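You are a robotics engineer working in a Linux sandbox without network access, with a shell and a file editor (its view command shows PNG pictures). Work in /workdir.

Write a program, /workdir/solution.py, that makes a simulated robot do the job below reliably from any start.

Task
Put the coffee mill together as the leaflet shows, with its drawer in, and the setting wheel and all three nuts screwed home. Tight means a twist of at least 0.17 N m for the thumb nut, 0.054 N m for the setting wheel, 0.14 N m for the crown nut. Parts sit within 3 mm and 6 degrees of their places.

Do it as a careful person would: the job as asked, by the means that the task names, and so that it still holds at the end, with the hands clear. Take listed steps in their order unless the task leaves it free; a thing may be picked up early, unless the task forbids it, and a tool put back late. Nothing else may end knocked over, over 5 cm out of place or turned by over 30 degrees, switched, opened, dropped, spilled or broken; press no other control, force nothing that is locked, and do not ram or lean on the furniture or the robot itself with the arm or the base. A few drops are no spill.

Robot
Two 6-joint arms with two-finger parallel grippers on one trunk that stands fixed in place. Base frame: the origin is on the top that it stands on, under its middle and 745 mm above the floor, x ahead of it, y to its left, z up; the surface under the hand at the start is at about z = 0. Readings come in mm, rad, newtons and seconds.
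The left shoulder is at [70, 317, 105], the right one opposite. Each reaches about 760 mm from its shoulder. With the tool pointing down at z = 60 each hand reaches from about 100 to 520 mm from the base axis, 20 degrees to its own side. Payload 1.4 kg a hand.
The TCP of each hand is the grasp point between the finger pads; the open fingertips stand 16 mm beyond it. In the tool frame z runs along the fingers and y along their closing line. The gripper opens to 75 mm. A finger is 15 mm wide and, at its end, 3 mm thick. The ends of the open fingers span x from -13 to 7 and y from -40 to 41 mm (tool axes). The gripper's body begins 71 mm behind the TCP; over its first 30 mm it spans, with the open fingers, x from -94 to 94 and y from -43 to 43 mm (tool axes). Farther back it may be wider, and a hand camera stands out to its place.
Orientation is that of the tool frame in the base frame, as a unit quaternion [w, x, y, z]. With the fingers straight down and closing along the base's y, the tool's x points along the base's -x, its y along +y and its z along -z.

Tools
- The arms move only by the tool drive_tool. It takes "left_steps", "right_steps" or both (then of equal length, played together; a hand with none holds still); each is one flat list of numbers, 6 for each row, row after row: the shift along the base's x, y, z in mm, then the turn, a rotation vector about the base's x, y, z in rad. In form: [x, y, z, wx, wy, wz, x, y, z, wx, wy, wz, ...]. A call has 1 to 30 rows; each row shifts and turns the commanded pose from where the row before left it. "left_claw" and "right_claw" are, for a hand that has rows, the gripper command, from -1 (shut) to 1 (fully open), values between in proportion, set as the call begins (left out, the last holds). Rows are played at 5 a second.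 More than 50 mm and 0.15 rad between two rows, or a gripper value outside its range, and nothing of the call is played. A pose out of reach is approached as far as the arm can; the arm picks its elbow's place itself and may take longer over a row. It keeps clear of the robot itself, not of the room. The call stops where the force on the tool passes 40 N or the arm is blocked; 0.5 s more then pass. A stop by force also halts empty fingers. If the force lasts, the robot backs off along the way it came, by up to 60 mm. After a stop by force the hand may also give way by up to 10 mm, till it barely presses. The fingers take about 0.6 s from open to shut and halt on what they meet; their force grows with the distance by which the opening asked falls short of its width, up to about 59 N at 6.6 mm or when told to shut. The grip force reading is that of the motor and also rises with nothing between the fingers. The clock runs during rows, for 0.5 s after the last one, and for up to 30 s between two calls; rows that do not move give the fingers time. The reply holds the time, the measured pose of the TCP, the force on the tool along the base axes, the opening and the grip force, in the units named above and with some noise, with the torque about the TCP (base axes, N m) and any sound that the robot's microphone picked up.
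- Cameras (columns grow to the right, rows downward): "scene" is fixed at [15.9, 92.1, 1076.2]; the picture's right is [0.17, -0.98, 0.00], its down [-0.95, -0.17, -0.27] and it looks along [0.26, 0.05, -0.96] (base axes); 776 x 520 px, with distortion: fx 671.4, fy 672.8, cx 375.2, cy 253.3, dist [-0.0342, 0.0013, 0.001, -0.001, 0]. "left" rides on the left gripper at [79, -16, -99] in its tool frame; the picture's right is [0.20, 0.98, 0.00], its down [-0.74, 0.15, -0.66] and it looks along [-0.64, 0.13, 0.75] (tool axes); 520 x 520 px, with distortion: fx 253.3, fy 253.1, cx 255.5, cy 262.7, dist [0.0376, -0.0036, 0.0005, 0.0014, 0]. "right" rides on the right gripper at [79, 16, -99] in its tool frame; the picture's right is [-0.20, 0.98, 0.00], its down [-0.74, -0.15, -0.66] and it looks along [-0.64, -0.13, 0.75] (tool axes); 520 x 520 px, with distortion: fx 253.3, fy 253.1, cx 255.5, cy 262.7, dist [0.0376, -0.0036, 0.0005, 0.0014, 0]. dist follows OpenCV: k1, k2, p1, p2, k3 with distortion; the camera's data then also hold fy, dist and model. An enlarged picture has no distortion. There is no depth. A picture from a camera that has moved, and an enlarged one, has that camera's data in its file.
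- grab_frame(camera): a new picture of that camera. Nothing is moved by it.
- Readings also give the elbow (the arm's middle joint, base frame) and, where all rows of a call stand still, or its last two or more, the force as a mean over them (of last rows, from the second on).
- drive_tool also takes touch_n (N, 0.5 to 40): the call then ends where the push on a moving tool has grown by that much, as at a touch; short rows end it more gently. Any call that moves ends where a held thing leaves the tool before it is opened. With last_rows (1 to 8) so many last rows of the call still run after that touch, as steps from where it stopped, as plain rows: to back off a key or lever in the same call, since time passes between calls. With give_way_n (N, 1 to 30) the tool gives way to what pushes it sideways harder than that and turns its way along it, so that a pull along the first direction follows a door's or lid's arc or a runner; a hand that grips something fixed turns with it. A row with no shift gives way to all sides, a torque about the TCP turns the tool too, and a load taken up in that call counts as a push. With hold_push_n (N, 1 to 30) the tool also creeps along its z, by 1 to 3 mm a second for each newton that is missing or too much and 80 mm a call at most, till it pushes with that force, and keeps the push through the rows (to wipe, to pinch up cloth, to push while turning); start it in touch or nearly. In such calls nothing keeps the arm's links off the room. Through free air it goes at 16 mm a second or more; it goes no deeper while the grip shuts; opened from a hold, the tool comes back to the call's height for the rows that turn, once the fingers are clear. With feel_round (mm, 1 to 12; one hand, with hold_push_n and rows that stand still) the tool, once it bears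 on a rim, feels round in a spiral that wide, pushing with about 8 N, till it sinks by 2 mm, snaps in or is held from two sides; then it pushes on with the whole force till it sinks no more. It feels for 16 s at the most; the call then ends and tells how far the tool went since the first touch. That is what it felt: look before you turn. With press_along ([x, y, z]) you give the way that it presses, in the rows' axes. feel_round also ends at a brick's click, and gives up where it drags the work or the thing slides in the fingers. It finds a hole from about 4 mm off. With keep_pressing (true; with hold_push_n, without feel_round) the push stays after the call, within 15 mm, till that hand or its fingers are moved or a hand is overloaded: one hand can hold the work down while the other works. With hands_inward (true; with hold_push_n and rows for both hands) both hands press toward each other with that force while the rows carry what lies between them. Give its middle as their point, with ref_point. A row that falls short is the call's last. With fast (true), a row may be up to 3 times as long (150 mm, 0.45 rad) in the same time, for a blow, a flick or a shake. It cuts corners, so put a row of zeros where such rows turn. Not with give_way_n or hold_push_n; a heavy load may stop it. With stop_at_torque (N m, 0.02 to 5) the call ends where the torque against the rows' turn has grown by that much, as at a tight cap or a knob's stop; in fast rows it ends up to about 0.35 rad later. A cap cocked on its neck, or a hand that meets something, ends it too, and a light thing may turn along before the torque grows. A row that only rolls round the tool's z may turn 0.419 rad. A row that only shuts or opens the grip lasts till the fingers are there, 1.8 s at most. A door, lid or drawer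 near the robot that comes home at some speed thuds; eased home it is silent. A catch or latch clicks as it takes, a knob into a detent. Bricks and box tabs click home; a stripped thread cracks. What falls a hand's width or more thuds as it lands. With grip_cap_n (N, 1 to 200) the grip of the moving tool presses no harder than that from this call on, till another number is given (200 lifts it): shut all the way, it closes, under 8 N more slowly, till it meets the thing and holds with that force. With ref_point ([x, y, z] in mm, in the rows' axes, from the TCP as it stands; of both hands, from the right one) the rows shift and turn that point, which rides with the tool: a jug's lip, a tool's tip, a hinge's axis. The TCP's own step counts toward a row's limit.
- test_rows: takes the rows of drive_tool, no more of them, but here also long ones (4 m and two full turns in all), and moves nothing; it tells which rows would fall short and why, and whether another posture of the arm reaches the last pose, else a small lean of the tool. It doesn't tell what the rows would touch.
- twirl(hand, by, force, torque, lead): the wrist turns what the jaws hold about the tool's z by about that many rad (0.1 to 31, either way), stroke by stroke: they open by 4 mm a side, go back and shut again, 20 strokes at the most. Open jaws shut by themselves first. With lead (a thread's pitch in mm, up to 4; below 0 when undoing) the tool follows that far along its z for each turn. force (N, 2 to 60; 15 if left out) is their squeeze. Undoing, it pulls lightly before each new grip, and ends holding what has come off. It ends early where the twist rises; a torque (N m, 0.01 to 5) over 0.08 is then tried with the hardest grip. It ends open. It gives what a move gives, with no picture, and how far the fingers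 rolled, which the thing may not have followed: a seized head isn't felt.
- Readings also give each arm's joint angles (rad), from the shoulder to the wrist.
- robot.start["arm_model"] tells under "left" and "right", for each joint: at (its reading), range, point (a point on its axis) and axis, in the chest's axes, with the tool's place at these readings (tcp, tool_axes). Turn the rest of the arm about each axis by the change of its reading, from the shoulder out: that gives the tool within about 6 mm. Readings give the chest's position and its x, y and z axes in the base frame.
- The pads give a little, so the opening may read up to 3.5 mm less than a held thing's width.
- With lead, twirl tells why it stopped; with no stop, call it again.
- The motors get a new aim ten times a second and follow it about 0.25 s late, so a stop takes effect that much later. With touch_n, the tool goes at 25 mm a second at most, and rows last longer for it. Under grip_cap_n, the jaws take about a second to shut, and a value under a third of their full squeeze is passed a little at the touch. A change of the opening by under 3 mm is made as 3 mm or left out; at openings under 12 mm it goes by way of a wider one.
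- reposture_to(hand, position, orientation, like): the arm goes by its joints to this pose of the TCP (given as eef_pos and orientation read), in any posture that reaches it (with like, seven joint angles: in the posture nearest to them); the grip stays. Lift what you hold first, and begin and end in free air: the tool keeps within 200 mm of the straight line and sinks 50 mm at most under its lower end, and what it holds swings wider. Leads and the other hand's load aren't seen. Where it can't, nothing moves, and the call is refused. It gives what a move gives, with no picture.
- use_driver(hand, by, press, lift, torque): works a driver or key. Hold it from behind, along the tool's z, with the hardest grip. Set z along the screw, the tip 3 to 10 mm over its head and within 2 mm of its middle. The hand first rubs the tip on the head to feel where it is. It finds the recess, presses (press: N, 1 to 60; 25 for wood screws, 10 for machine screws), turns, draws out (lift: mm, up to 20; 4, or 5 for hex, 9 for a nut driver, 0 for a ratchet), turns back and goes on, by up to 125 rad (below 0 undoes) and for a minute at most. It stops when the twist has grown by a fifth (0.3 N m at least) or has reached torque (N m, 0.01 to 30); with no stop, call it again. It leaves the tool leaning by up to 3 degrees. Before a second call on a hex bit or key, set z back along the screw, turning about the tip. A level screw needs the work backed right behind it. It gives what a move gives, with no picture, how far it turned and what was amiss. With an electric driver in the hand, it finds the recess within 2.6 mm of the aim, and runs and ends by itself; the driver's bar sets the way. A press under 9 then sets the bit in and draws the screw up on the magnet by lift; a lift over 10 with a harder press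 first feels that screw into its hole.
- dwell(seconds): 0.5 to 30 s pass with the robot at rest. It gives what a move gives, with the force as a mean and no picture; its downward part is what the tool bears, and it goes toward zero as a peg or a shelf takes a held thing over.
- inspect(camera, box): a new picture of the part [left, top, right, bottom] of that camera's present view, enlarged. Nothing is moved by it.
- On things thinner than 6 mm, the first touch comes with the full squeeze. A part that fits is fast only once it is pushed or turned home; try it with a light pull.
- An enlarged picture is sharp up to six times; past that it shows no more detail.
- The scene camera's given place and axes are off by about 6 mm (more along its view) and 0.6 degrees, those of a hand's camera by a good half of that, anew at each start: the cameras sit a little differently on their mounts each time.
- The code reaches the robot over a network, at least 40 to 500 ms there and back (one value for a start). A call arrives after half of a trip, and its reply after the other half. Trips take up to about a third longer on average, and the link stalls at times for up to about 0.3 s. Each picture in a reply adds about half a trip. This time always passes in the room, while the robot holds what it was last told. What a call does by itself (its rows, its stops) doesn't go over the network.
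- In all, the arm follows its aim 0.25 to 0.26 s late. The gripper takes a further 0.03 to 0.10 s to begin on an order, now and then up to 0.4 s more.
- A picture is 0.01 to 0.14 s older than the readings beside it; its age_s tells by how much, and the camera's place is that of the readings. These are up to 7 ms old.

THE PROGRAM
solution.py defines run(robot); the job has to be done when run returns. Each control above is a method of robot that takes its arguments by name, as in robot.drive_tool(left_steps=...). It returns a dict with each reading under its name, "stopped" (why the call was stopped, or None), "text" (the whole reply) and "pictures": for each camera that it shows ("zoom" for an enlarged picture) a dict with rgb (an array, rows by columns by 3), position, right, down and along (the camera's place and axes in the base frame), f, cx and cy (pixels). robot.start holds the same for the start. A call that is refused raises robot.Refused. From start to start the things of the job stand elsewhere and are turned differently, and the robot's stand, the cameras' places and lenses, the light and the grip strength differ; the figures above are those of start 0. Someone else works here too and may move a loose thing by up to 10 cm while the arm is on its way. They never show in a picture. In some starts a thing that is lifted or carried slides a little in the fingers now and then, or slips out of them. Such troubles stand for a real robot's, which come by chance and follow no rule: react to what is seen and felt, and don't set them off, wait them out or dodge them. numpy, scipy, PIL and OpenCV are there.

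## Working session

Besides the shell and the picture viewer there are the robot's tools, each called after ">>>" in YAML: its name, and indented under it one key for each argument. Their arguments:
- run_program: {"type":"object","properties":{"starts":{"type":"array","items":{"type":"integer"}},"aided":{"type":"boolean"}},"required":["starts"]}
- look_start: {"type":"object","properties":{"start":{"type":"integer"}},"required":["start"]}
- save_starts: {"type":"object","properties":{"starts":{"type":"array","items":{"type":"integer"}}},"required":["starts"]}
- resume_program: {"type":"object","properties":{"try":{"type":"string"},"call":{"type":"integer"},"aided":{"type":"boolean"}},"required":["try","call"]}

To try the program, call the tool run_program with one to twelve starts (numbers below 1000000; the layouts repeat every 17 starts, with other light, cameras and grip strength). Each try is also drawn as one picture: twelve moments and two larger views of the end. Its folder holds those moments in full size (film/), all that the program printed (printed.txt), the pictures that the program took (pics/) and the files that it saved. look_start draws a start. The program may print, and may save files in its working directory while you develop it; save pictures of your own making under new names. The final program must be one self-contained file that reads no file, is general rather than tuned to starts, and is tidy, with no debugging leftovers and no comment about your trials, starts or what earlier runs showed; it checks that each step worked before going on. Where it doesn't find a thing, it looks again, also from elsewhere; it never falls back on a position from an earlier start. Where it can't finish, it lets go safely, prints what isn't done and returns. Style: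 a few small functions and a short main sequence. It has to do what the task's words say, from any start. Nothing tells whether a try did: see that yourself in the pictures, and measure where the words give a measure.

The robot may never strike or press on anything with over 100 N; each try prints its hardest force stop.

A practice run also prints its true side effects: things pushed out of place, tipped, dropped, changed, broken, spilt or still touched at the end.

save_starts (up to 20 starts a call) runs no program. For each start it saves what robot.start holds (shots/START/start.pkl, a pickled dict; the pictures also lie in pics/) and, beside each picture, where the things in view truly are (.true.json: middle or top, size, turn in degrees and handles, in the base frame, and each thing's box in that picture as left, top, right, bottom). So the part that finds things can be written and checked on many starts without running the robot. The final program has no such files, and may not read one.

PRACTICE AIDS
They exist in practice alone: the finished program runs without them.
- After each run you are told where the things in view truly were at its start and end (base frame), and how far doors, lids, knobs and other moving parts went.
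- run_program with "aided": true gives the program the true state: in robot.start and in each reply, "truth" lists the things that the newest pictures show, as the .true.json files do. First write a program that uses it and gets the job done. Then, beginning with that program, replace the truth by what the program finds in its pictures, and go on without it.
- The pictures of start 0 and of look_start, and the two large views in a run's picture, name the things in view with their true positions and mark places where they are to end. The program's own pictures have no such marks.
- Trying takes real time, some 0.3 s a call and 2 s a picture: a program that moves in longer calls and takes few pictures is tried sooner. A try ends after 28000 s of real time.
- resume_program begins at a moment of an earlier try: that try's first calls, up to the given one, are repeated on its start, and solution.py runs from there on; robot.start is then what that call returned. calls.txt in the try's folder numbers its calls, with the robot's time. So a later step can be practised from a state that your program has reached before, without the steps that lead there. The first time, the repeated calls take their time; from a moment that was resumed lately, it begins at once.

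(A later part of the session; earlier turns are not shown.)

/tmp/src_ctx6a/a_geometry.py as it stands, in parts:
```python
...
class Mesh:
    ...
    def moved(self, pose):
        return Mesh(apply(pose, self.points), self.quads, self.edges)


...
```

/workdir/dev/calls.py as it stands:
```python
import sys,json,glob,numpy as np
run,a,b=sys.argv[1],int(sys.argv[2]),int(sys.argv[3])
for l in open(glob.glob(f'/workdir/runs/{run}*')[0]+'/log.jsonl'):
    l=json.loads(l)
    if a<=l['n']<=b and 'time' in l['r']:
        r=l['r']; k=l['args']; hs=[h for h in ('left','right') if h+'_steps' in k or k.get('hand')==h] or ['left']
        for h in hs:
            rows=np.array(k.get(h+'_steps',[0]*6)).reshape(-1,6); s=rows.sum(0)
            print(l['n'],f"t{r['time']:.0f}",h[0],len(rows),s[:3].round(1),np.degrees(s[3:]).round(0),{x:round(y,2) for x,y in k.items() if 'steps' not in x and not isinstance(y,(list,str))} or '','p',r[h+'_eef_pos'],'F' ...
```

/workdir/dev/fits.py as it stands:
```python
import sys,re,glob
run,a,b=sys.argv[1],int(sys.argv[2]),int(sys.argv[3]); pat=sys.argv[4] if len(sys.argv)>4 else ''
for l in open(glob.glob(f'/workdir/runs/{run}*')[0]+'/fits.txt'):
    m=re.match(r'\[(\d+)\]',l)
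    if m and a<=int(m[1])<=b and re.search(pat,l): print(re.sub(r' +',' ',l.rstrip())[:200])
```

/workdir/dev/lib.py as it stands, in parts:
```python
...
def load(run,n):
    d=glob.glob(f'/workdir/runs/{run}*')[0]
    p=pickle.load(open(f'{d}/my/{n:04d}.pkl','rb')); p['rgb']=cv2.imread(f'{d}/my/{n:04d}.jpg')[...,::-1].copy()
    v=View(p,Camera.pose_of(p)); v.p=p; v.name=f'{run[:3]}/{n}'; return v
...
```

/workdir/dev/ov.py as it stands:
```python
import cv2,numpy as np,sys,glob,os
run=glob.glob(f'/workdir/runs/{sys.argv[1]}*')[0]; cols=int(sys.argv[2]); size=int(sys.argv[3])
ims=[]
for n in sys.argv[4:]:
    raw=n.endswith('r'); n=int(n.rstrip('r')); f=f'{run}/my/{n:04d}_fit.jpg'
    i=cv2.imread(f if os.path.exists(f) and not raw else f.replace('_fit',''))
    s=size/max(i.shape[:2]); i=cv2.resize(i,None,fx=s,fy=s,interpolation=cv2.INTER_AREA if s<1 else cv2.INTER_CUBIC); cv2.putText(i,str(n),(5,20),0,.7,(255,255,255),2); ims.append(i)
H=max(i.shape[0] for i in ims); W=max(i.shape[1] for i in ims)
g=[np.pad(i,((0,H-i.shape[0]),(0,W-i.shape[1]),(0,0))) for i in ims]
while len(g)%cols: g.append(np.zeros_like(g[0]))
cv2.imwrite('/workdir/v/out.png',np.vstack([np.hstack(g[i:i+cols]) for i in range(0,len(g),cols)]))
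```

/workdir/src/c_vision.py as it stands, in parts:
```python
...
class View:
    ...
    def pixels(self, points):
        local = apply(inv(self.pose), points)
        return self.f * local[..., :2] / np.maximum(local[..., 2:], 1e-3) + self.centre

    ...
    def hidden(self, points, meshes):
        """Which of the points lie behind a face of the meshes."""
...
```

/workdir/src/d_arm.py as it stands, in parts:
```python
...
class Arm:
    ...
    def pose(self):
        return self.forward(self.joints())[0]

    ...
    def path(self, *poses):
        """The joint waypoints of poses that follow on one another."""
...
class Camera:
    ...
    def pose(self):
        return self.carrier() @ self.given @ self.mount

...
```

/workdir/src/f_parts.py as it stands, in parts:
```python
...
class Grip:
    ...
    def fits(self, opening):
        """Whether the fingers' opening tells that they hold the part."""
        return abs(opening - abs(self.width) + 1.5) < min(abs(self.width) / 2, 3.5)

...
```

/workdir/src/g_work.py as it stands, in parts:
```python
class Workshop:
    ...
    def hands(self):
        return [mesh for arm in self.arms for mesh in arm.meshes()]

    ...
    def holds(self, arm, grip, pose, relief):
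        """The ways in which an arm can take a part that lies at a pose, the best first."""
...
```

View /workdir/v/out.png

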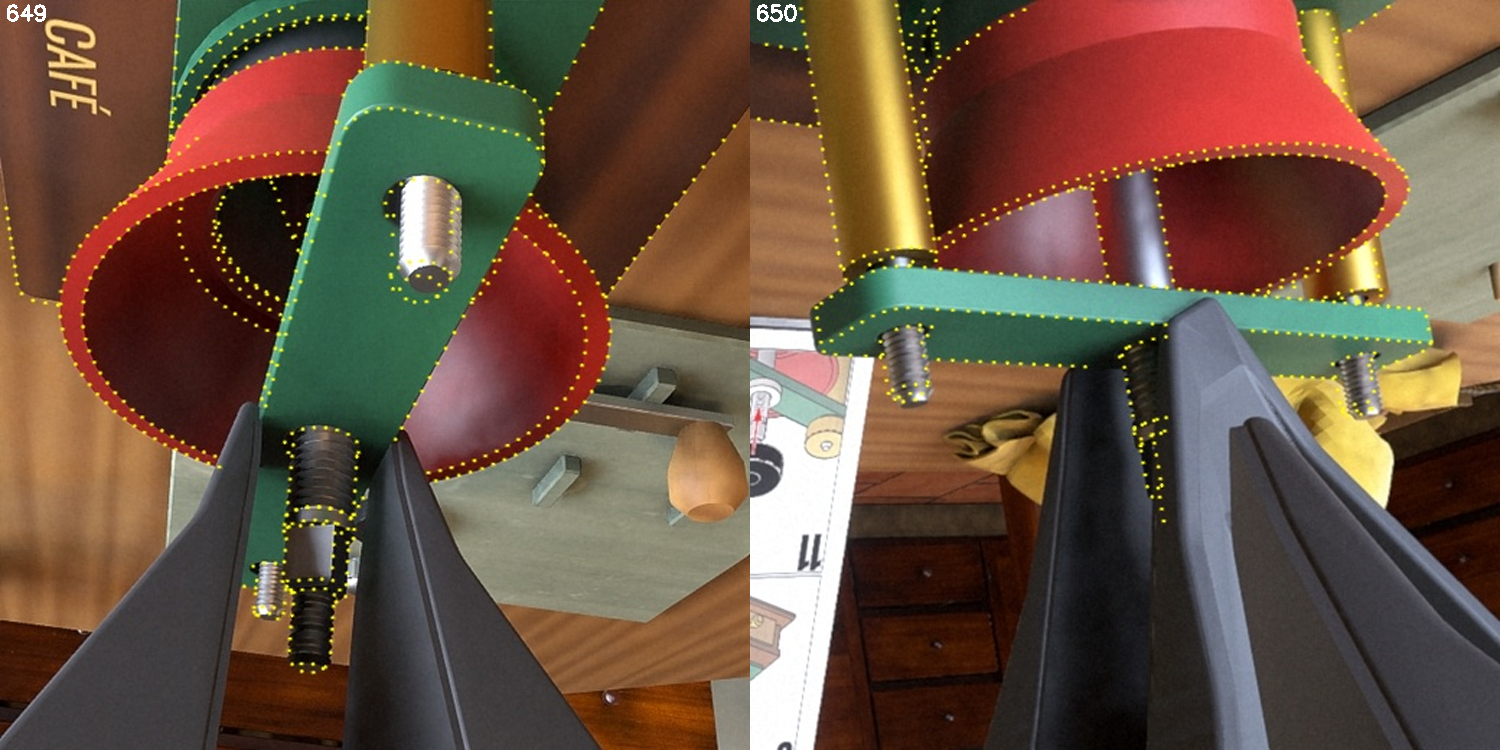

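```bash
cd /workdir && cut -c1-200 runs/046_start125/out.txt | tail -32; python dev/fits.py 046_start125 1337 1420 'seen'; python dev/fits.py 046_start121 195 265 'seen'
```

```text
[1033 t=1413]   took left 22.7 r 551 spin 3 hold [-1. -1. -1.  0. -0.  0.]
[1123 t=1575]    >> drive_tool stopped in row 16 (left hand): the torque grew by the amount asked; the commanded pose is now the measured one stopped in row 16 (left hand): the torque grew by the amou
[1127 t=1579]   tighten True 123.3
[1131 t=1581]   sits True [ 0.   0.  -0.3  0.   0.  59.2] [([-50.3, -0.3, 123.0], 54.0, 0), ([49.7, 0.2, 123.0], 40.0, 0)]
[1131 t=1581] == thrust washer cpu 159
[1139 t=1597] TROUBLE the fingers missed the thrust washer ['fetch', 'take', 'grasp'] [([253.0, -107.0, 18.0], -87.0, 0, [16.0, 20.0])]
[1150 t=1615] find box 1146 [([224.0, 76.0, 69.0], -92.0, 0, [0.0, 138.0])]
[1155 t=1615] find thrust washer 1151 [([253.0, -107.0, 18.0], -87.0, 0, [16.0, 20.0])]
[1155 t=1615] == thrust washer cpu 160
[1164 t=1632]    >> drive_tool stopped in row 2 (left hand): the held thing left the tool; the commanded pose is now the measured one stopped in row 2 (left hand): the held thing left the tool; the co
[1165 t=1632] TROUBLE the thrust washer has slipped ['fetch', 'take', 'check_hold', '<genexpr>', 'held'] [([255.0, -108.0, 18.0], -81.0, 0, [16.0, 20.0])]
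[1176 t=1648] find box 1172 [([224.0, 76.0, 69.0], -92.0, 0, [0.0, 138.0])]
[1181 t=1648] find thrust washer 1177 [([255.0, -108.0, 18.0], -81.0, 0, [16.0, 20.0])]
[1181 t=1648] == thrust washer cpu 161
[1191 t=1666]   took left 19.1 r 451 spin 13 hold [-0. -1.  3.  0. -1. -0.]
[1224 t=1700]   sits True [ 0.   0.   0.   0.   0.  13.3] [([-0.2, -1.5, 123.0], 20.0, 0)]
[1224 t=1700] == setting wheel cpu 169
[1233 t=1717]   took left 31.1 r 522 spin 2 hold [ 0. -0. -0. -0.  0. -1.]
[1333 t=1867]   tighten True 126.7
[1337 t=1869]   sits True [ 0.   0.   0.4  0.   0.  46. ] [([0.9, -0.5, 128.0], 12.0, 0)]
[1337 t=1869] == crank cpu 182
[1353 t=1897]   took left 19.5 r 417 spin 55 hold [ 1. -1. -2.  0. -0.  0.]
[1421 t=1986] TROUBLE the crank doesn't go down ['put_down', 'lower'] [([235.0, 56.0, 179.0], -90.0, 0, [161.0, 197.0])]
[1432 t=2008] find box 1428 [([224.0, 74.0, 69.0], -91.0, 0, [0.0, 138.0])]
[1432 t=2008] == crank cpu 191
[1501 t=2104] TROUBLE the crank doesn't go down ['put_down', 'lower'] [([232.0, 55.0, 180.0], -91.0, 0, [162.0, 198.0])]
[1512 t=2126] find box 1508 [([224.0, 74.0, 69.0], -91.0, 0, [0.0, 138.0])]
[1512 t=2126] == crank cpu 199
[1577 t=2220] TROUBLE the crank doesn't go down ['put_down', 'lower'] [([234.0, 56.0, 180.0], -91.0, 0, [162.0, 199.0])]
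[1588 t=2242] find box 1584 [([224.0, 74.0, 69.0], -91.0, 0, [0.0, 138.0])]
[1588 t=2242] == crank cpu 207
[1663 t=2343] TROUBLE the crank doesn't go down ['put_down', 'lower'] [([234.0, 56.0, 180.0], -90.0, 0, [162.0, 199.0])]
[1358] seen (1.42,1.21,179.3) yaw 0.0 tilt 1.7 [-1.77 -1.32 68.95]
[1361] seen (-4.11,0.57,167.2) yaw -0.4 tilt 0.7 [-2.67 -1.14 68.48]
[1364] seen (-1.79,1.91,166.9) yaw 0.4 tilt 0.1 [-2.64 -1.16 68.58]
[1367] seen (-2.55,1.70,157.4) yaw 0.5 tilt 0.1 [-2.78 -1. 68.85]
[1370] seen (-1.98,1.42,152.1) yaw -0.1 tilt 0.9 [-2.92 -0.5 68.31]
[1375] seen (-2.02,1.40,152.2) yaw -0.3 tilt 0.5 [-2.82 -0.19 68.23]
[1380] seen (-2.01,1.33,152.2) yaw -0.2 tilt 0.4 [-2.99 -0.49 68.38]
[1385] seen (-2.17,1.32,152.2) yaw 0.1 tilt 0.4 [-3.06 -0.49 68.25]
[1390] seen (-2.93,1.60,152.3) yaw -0.4 tilt 0.3 [-3.17 -0.16 68.38]
[1395] seen (-3.36,1.67,152.4) yaw -0.2 tilt 0.4 [-3.33 -0.04 68.46]
[1400] seen (-2.43,1.63,152.1) yaw 0.9 tilt 0.4 [-3.46 -0.57 68.24]
[1405] seen (-3.28,2.15,152.4) yaw -0.0 tilt 0.2 [-3.96 -0.66 68.59]
[1410] seen (-3.77,1.78,152.5) yaw -0.7 tilt 0.4 [-3.49 -0.18 68.55]
[1415] seen (-3.65,2.17,152.5) yaw 0.5 tilt 0.3 [-4.17 -0.36 68.65]
[1420] seen (-4.57,2.06,152.8) yaw -0.7 tilt 0.5 [-3.82 -0.51 68.94]
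[195] seen (-0.07,0.31,141.9) yaw 0.2 tilt 0.2
[198] seen (-0.26,-0.36,133.5) yaw 0.3 tilt 0.1
[201] seen (-0.87,0.27,126.4) yaw 0.4 tilt 0.1
[204] seen (-0.66,0.56,121.3) yaw 0.2 tilt 1.0
[207] seen (-0.06,-0.49,118.0) yaw -0.1 tilt 0.2
[210] seen (-0.10,-0.56,98.8) yaw -0.3 tilt 0.3
[213] seen (0.63,-0.01,83.7) yaw -0.2 tilt 0.7
[216] seen (-0.06,-0.55,70.0) yaw -0.3 tilt 0.5
[219] seen (-0.30,-0.52,69.7) yaw -0.2 tilt 0.4
[224] seen (0.42,0.06,71.3) yaw -0.3 tilt 0.2
[229] seen (0.06,-0.07,71.1) yaw 0.1 tilt 0.0
[234] seen (0.47,0.47,70.6) yaw 0.1 tilt 0.2
[239] seen (-0.18,0.04,71.4) yaw 0.0 tilt 0.0
[244] seen (0.39,-0.83,71.4) yaw 0.1 tilt 0.2
[249] seen (0.17,0.36,71.0) yaw -0.2 tilt 0.1
[254] seen (-0.48,-0.74,71.5) yaw 0.1 tilt 0.1
[259] seen (0.71,-0.06,70.9) yaw -0.3 tilt 0.1
[264] seen (0.17,0.35,71.2) yaw -0.2 tilt 0.1
```

```bash
cd /workdir && python dev/fits.py 046_start125 1337 1376 | grep -v seen | cut -c1-200; python dev/calls.py 046_start125 1338 1346 | cut -c1-200; python dev/ov.py 046_start125 2 750 1363 1364 1374 1375
```

```text
[1337] fit fit_mill [1336, 1337] wheel 0.88/286 [-0. 1.5 1.2 0.1 -0.2 1.5] - 0.65/2120 [ 0.5 -0.2 -0.2 0.1 -0.1 1. ] [-0. 0. -0.] [ 0.1 -0. 0.3]
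[1337] saved setting_wheel call 1337
[1339] fit sight [1339] - 0.60/1139 (236.8,73.3,-0.0 yaw -90.3 tilt 0.1)[ 0.2 0.8 0.6 -0.1 0. -0.1]
[1346] fit sight [1346] crank 0.77/329 (314.8,-38.6,16.1 yaw 2.5 tilt 0.1)[-0.1 0.2 0.1 -0.1 -0.1 0.1]
[1349] fit sight [1349] crank 0.73/403 (314.3,-38.8,15.8 yaw 2.4 tilt 0.1)[ 0.3 0. -0.4 -0. 0. -0.1]
[1353] fit check_hold [1353] crank 0.71/365 (310.7,-32.8,34.1 yaw 2.4 tilt 2.0)[-0.6 0.6 0.1 0.1 0.2 -0. ]
[1353] fit check_hold [1353] crank 0.71/367 (310.9,-32.7,34.1 yaw 2.4 tilt 2.2)[-0.3 -0.1 0.1 0.3 0.2 -0. ]
[1356] fit sight [1356] - 0.69/1149 (239.0,74.7,-1.6 yaw -90.4 tilt 0.2)[ 1.8 0.9 -1.6 -0.2 -0. -0.1]
[1358] fit fit_mill [1357, 1358] crank 0.82/296 [-0.2 0.4 0.4 -0. 0.3 0. ] - 0.68/1712 [ 0.4 1.6 0.8 -0. 0.1 0.2] [-0. -0. -0.] [0.3 0.1 0.2]
[1361] fit fit_mill [1360, 1361] crank 0.79/503 [ 0.3 -1.1 -0.7 -0.3 -0.2 -0. ] - 0.67/990 [ 0.6 -1.1 0.3 0. -0.2 0.2] spindle 0.56/63 [ 0.4 -0.3 -0.2 0.4 0.3 0.3] [ 0. 0. -0.] [-0.1 -0.2 -0.1]
[1364] fit fit_mill [1363, 1364] crank 0.80/510 [ 0.1 -0.2 -0.2 -0. -0.1 -0. ] - 0.67/994 [ 0.1 -0.2 -0.2 -0.1 -0.3 -0.1] spindle 0.63/62 [ 0.1 -0.1 -0.1 0. 0. -0.3] [ 0. 0. -0.] [-0.1 -0.1 0. ]
[1367] fit fit_mill [1366, 1367] crank 0.80/551 [ 0. -0. -0. -0. -0. -0.] - 0.66/999 [-0. -0.4 0.3 -0.2 -0.4 -0.2] spindle 0.61/65 [ 0. -0.1 0.6 0.1 -0.3 0.9] [0. 0. 0.] [-0. -0.1 -0. ]
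[1370] fit fit_mill [1369, 1370] crank 0.77/576 [-0. 0.1 0.1 -0. -0. 0. ] - 0.67/1000 [-0.2 0.1 0.5 -0. -0.4 0.3] spindle 0.56/78 [ 0.3 0. -0. -0.1 0.1 0.2] [ 0. 0. -0.] [ 0. -0.1 -0. ]
[1375] fit fit_mill [1374, 1375] crank 0.77/573 [-0. 0.1 0.1 -0. 0. -0. ] - 0.68/1010 [-0.2 0.2 0.2 -0. -0.3 0.2] spindle 0.59/74 [ 0.2 0. 0.1 -0. -0.2 0.6] [ 0. 0. -0.] [-0. 0. -0.]
1338 t1875 l 20 [ 2.4  0.5 11.8] [ -3.   2. -83.] {'left_claw': -0.33} p [232.0, 68.7, 188.9] F [0.9, -1.0, 0.7] T [0.0, 0.03, 0.0] w 25.0 0.1 
1340 t1876 l 3 [  0.4   3.8 -24.3] [-1. -1. -1.]  p [232.4, 71.8, 165.0] F [1.4, -1.4, 1.3] T [0.06, 0.02, 0.02] w 25.0 0.0 
1341 t1878 l 1 [0. 0. 0.] [0. 0. 0.] {'left_claw': -1.0} p [232.4, 72.0, 165.2] F [0.9, -1.1, 0.2] T [-0.04, 0.0, 0.03] w 6.1 58.6 
1342 t1878 l 1 [0. 0. 0.] [0. 0. 0.] {'left_claw': -0.33} p [232.1, 72.3, 164.6] F [0.8, -1.5, 1.2] T [0.03, 0.0, 0.0] w 25.2 0.0 
1343 t1880 l 2 [ 0.4  0.1 25.1] [ 0. -0.  0.]  p [232.0, 73.7, 189.9] F [-1.4, 1.4, -2.5] T [-0.05, -0.01, 0.02] w 25.2 0.1 
1344 t1886 r 28 [ 127.7 -304.1   -9.6] [  -8.   21. -100.] {'right_claw': 1.0} p [261.9, -411.6, 170.6] F [2.3, -0.8, 1.3] T [0.0, -0.01, -0.07] w 75.0 0.0 
1345 t1891 l 22 [  70.7 -118.8 -108.4] [ 6. -1. 92.] {'left_claw': -0.04} p [302.2, -47.1, 79.0] F [1.1, -1.6, -0.3] T [-0.01, 0.0, 0.01] w 36.1 0.0 
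```

View /workdir/v/out.png

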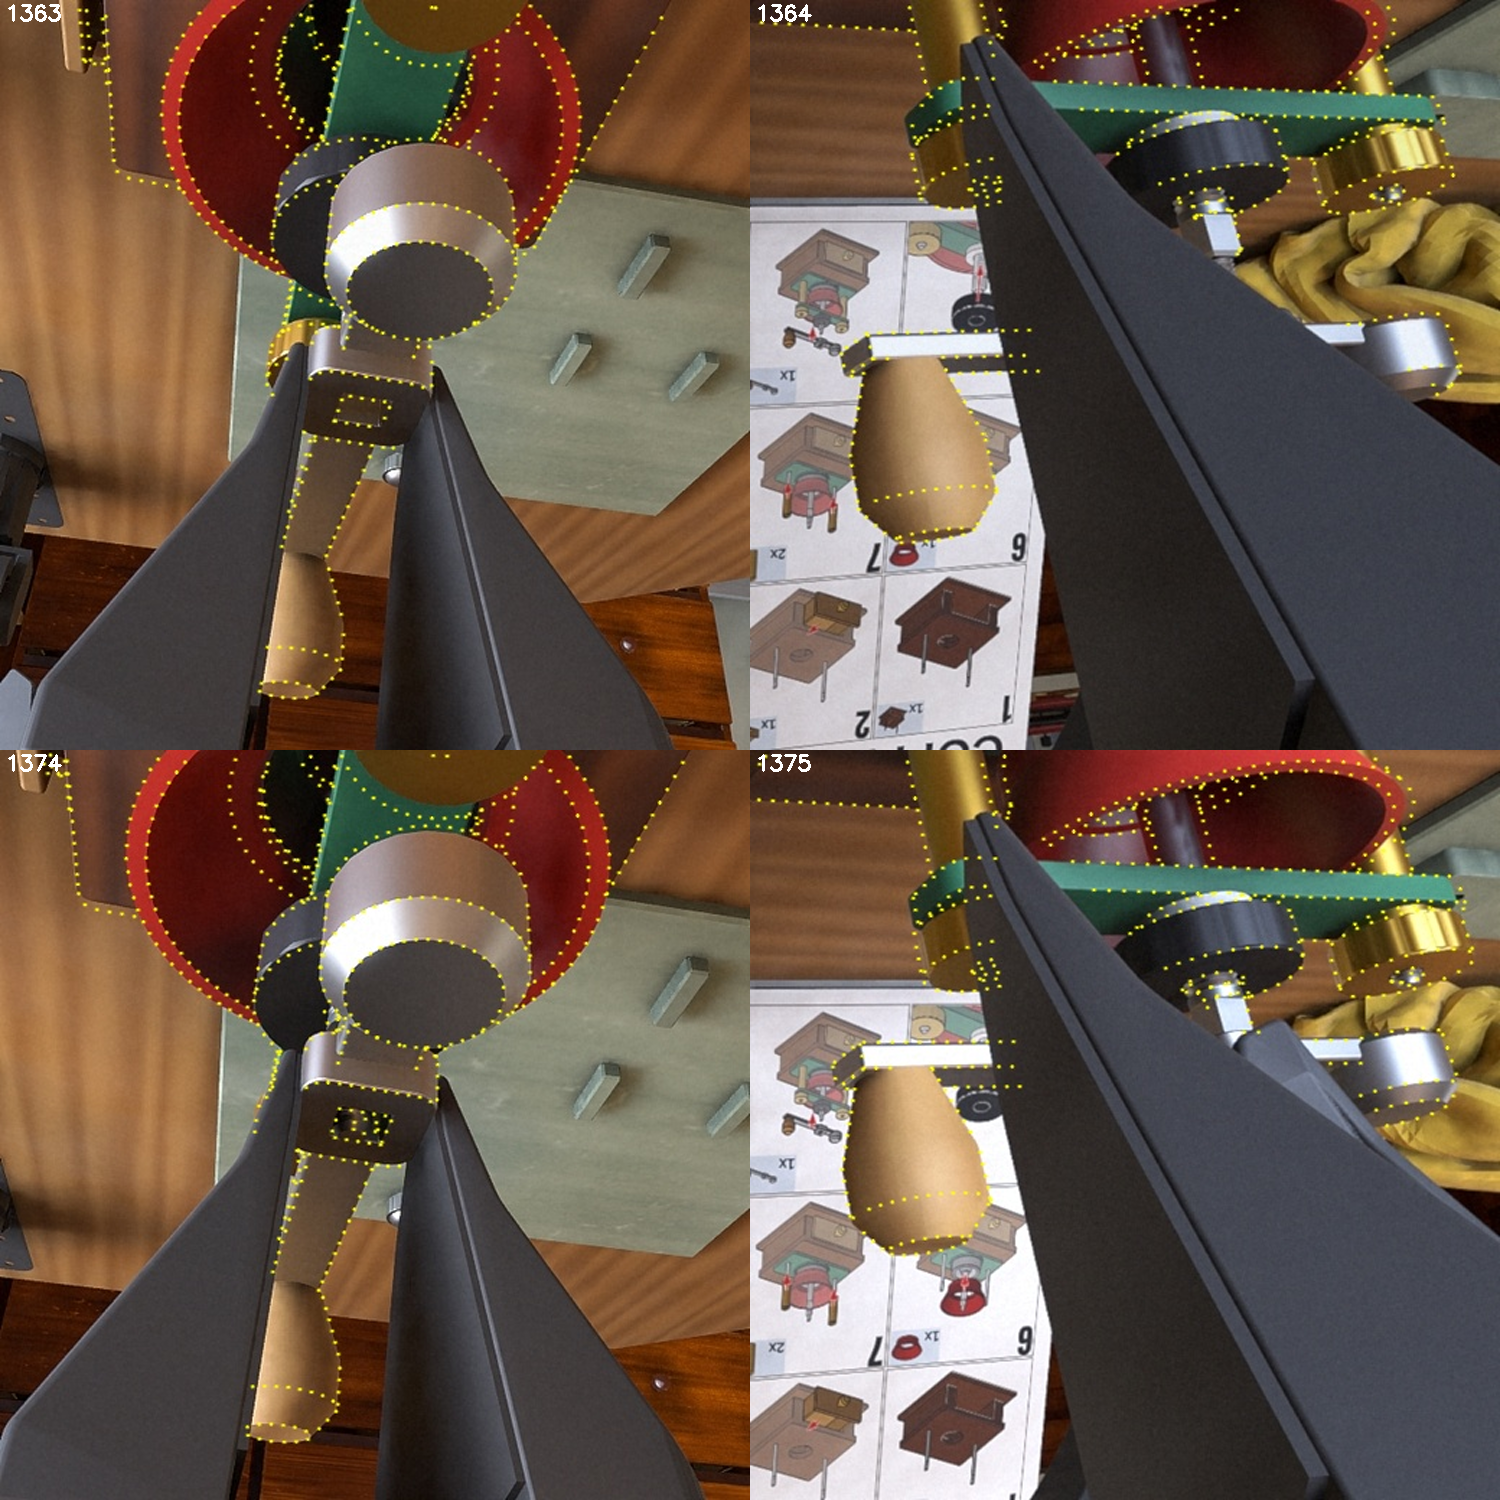

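```bash
cd /workdir
python - <<'E'
import cv2,numpy as np,glob,re
ims=[]
for d in sorted(glob.glob('runs/046*')):
    n=int(re.search(r'overview (\d+)',open(d+'/out.txt').read())[1])
    i=cv2.imread(f'{d}/my/{n:04d}.jpg'); i=cv2.resize(i,(516,346),interpolation=cv2.INTER_AREA); cv2.putText(i,d[-3:],(5,20),0,.7,(255,255,255),2); ims.append(i)
cv2.imwrite('v/out.png',np.vstack([np.hstack(ims[k:k+3]) for k in range(0,12,3)]))
E
```

```text
(no output)
```

View /workdir/v/out.png

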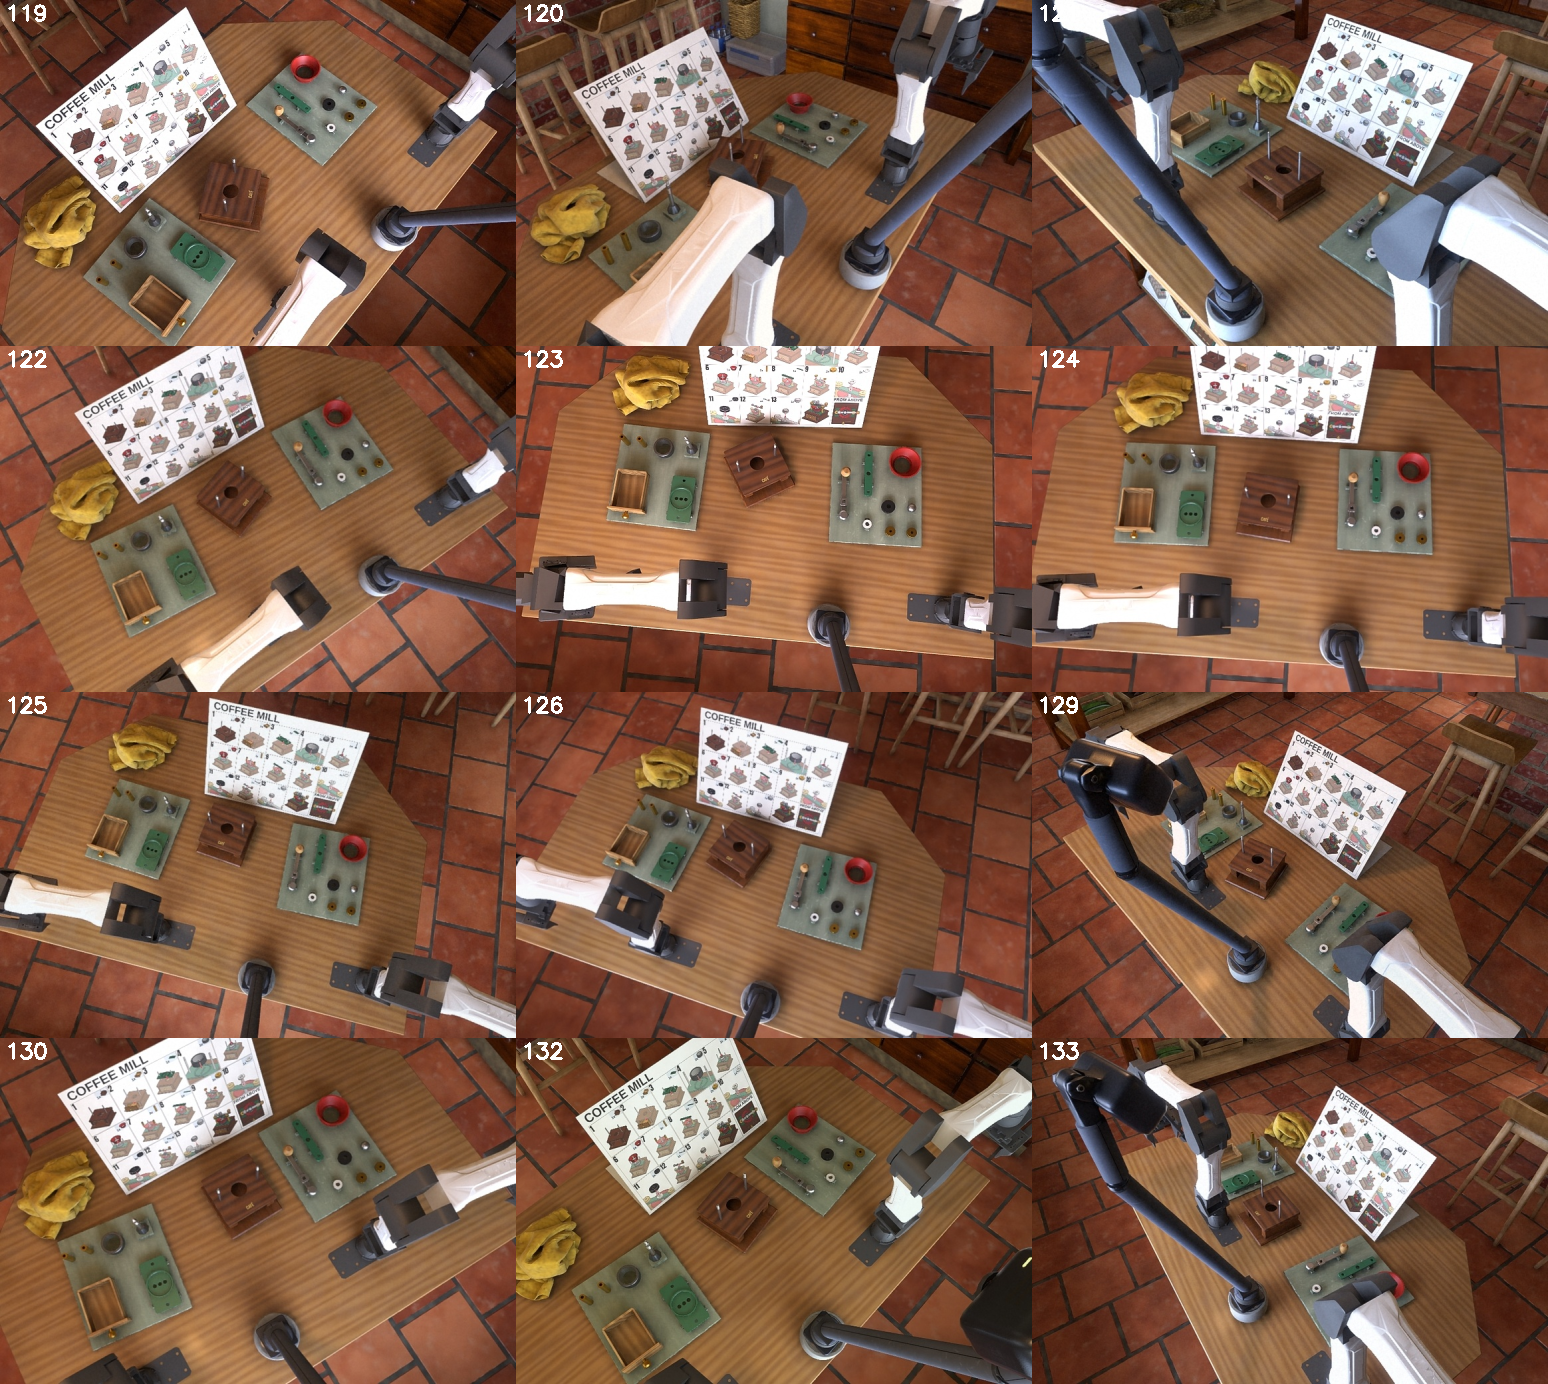

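```bash
cd /workdir && cat > dev/colours.py <<'E'
from harness import *
import re
def tint(view,mesh,others=()):
    eye=view.pose[:3,3]; mask=np.zeros(view.rgb.shape[:2],np.uint8)
    for m,val in [(mesh,1)]+[(o,0) for o in others]:
        px=np.clip(view.pixels(m.points),-3000,3000)
        for q in np.int32(px[m.quads]): cv2.fillConvexPoly(mask,q,val)
    mask=cv2.erode(mask,np.ones((3,3)))>0
    if mask.sum()<20: return None
    c=np.log(view.rgb[mask].astype(float)+8)
    return np.r_[np.median(c[:,0]-c[:,1]),np.median(c[:,2]-c[:,1]),np.median(c.mean(1))]
out={}
for d in sorted(glob.glob('/workdir/runs/046*')):
    run=os.path.basename(d); seen=set()
    for l in open(d+'/fits.txt'):
        m=re.search(r'fit sight \[(\d+)\]\s+(\w+) ([\d.]+)/\d+ \(([-\d.]+),([-\d.]+),([-\d.]+) yaw ([-\d.]+)',l)
        if m and float(m[3])>.5 and m[2] not in seen:
            seen.add(m[2]); n=int(m[1]); v=load(run,n); v.pose=pickle.load(open(f'{d}/my/{n:04d}.pose','rb'))
            out.setdefault((m[2],'hand'),[]).append(tint(v,MESHES[m[2]].moved(at(*map(float,m.groups()[3:])))))
    w,_=pickle.load(open(d+'/state_cal.pkl','rb'))
    for l in open(d+'/fits.txt'):
        m=re.search(r'fit calibrate \[(\d+)\]\s+board',l)
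        if m:
            v=load(run,int(m[1])); w.link.readings=v.p['read']; cam=[c for c in w.cameras.values() if c.name==v.p['camera']][0]; v.pose=cam.pose()
            for p in w.parts+[w.box]+w.boards:
                u=v.pixels(p.mesh.moved(p.pose).points)
                if v.holds(u).all() and np.ptp(u,axis=0).max()>14 and not v.hidden(p.mesh.moved(p.pose).points,w.hands()).any():
                    t=tint(v,p.mesh.moved(p.pose))
                    if t is not None: out.setdefault((p.kind,'wide'),[]).append(t)
for k in sorted(out):
    a=np.array([t for t in out[k] if t is not None]); print(k,len(a),*[f'{lo:5.2f} {me:5.2f} {hi:5.2f} |' for lo,me,hi in np.percentile(a,[2,50,98],axis=0).T])
E
cd dev && python colours.py
```

```text
('board', 'wide') 7 -0.05  0.00  0.03 | -0.25 -0.15 -0.09 |  4.46  4.52  4.62 |
('box', 'hand') 12  0.42  0.48  0.51 | -0.37 -0.31 -0.25 |  3.60  4.23  4.46 |
('bridge', 'hand') 6 -0.61 -0.55 -0.50 | -0.30 -0.25 -0.19 |  4.29  4.34  4.40 |
('bridge', 'wide') 46 -0.53 -0.44 -0.32 | -0.33 -0.25 -0.18 |  4.11  4.36  4.55 |
('crank', 'hand') 6  0.05  0.10  0.13 | -0.11 -0.04 -0.00 |  4.55  4.67  4.85 |
('crank', 'wide') 42  0.08  0.14  0.20 | -0.22 -0.13 -0.04 |  4.35  4.64  4.83 |
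('crown', 'hand') 5  0.02  0.04  0.06 | -0.05 -0.04  0.01 |  4.62  4.68  4.81 |
('crown', 'wide') 69 -0.04  0.05  0.14 | -0.12 -0.04  0.03 |  4.38  4.58  4.95 |
('drawer', 'hand') 12  0.17  0.25  0.31 | -0.44 -0.35 -0.27 |  4.22  4.90  5.06 |
('drawer', 'wide') 25  0.24  0.34  0.41 | -0.56 -0.46 -0.36 |  4.14  4.44  4.64 |
('hopper', 'hand') 7  1.08  1.18  1.26 | -0.09 -0.07 -0.02 |  4.00  4.25  4.32 |
('hopper', 'wide') 33  0.96  1.05  1.20 | -0.14 -0.06  0.00 |  4.02  4.26  4.49 |
('nut', 'hand') 6  0.35  0.37  0.43 | -1.13 -1.02 -0.97 |  3.80  3.93  3.99 |
('nut', 'wide') 118  0.27  0.38  0.47 | -1.22 -0.97 -0.80 |  3.62  4.03  4.89 |
('pillar', 'hand') 6  0.19  0.23  0.25 | -0.93 -0.87 -0.79 |  4.24  4.34  4.42 |
('pillar', 'wide') 96  0.16  0.28  0.35 | -1.07 -0.91 -0.74 |  3.95  4.20  4.39 |
('ring', 'hand') 7 -0.03  0.01  0.06 | -0.09 -0.05  0.01 |  4.15  4.33  4.39 |
('ring', 'wide') 49 -0.09  0.01  0.06 | -0.11 -0.03  0.09 |  4.01  4.29  4.58 |
('seat', 'hand') 9 -0.50 -0.44 -0.42 | -0.32 -0.27 -0.22 |  4.27  4.42  4.55 |
('seat', 'wide') 27 -0.59 -0.48 -0.30 | -0.35 -0.27 -0.19 |  4.11  4.34  4.59 |
('spindle', 'hand') 7 -0.01  0.01  0.07 | -0.05 -0.01  0.05 |  4.42  4.55  4.64 |
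('spindle', 'wide') 55 -0.02  0.04  0.10 | -0.06  0.01  0.08 |  4.21  4.60  4.85 |
('washer', 'hand') 6  0.01  0.03  0.05 | -0.02  0.01  0.05 |  5.34  5.48  5.56 |
('washer', 'wide') 69 -0.03  0.03  0.11 | -0.11  0.00  0.06 |  5.07  5.37  5.54 |
('wheel', 'hand') 6  0.05  0.09  0.11 | -0.07 -0.02  0.07 |  3.71  3.77  3.90 |
('wheel', 'wide') 72  0.00  0.10  0.22 | -0.17 -0.05  0.07 |  3.43  3.76  4.34 |
```

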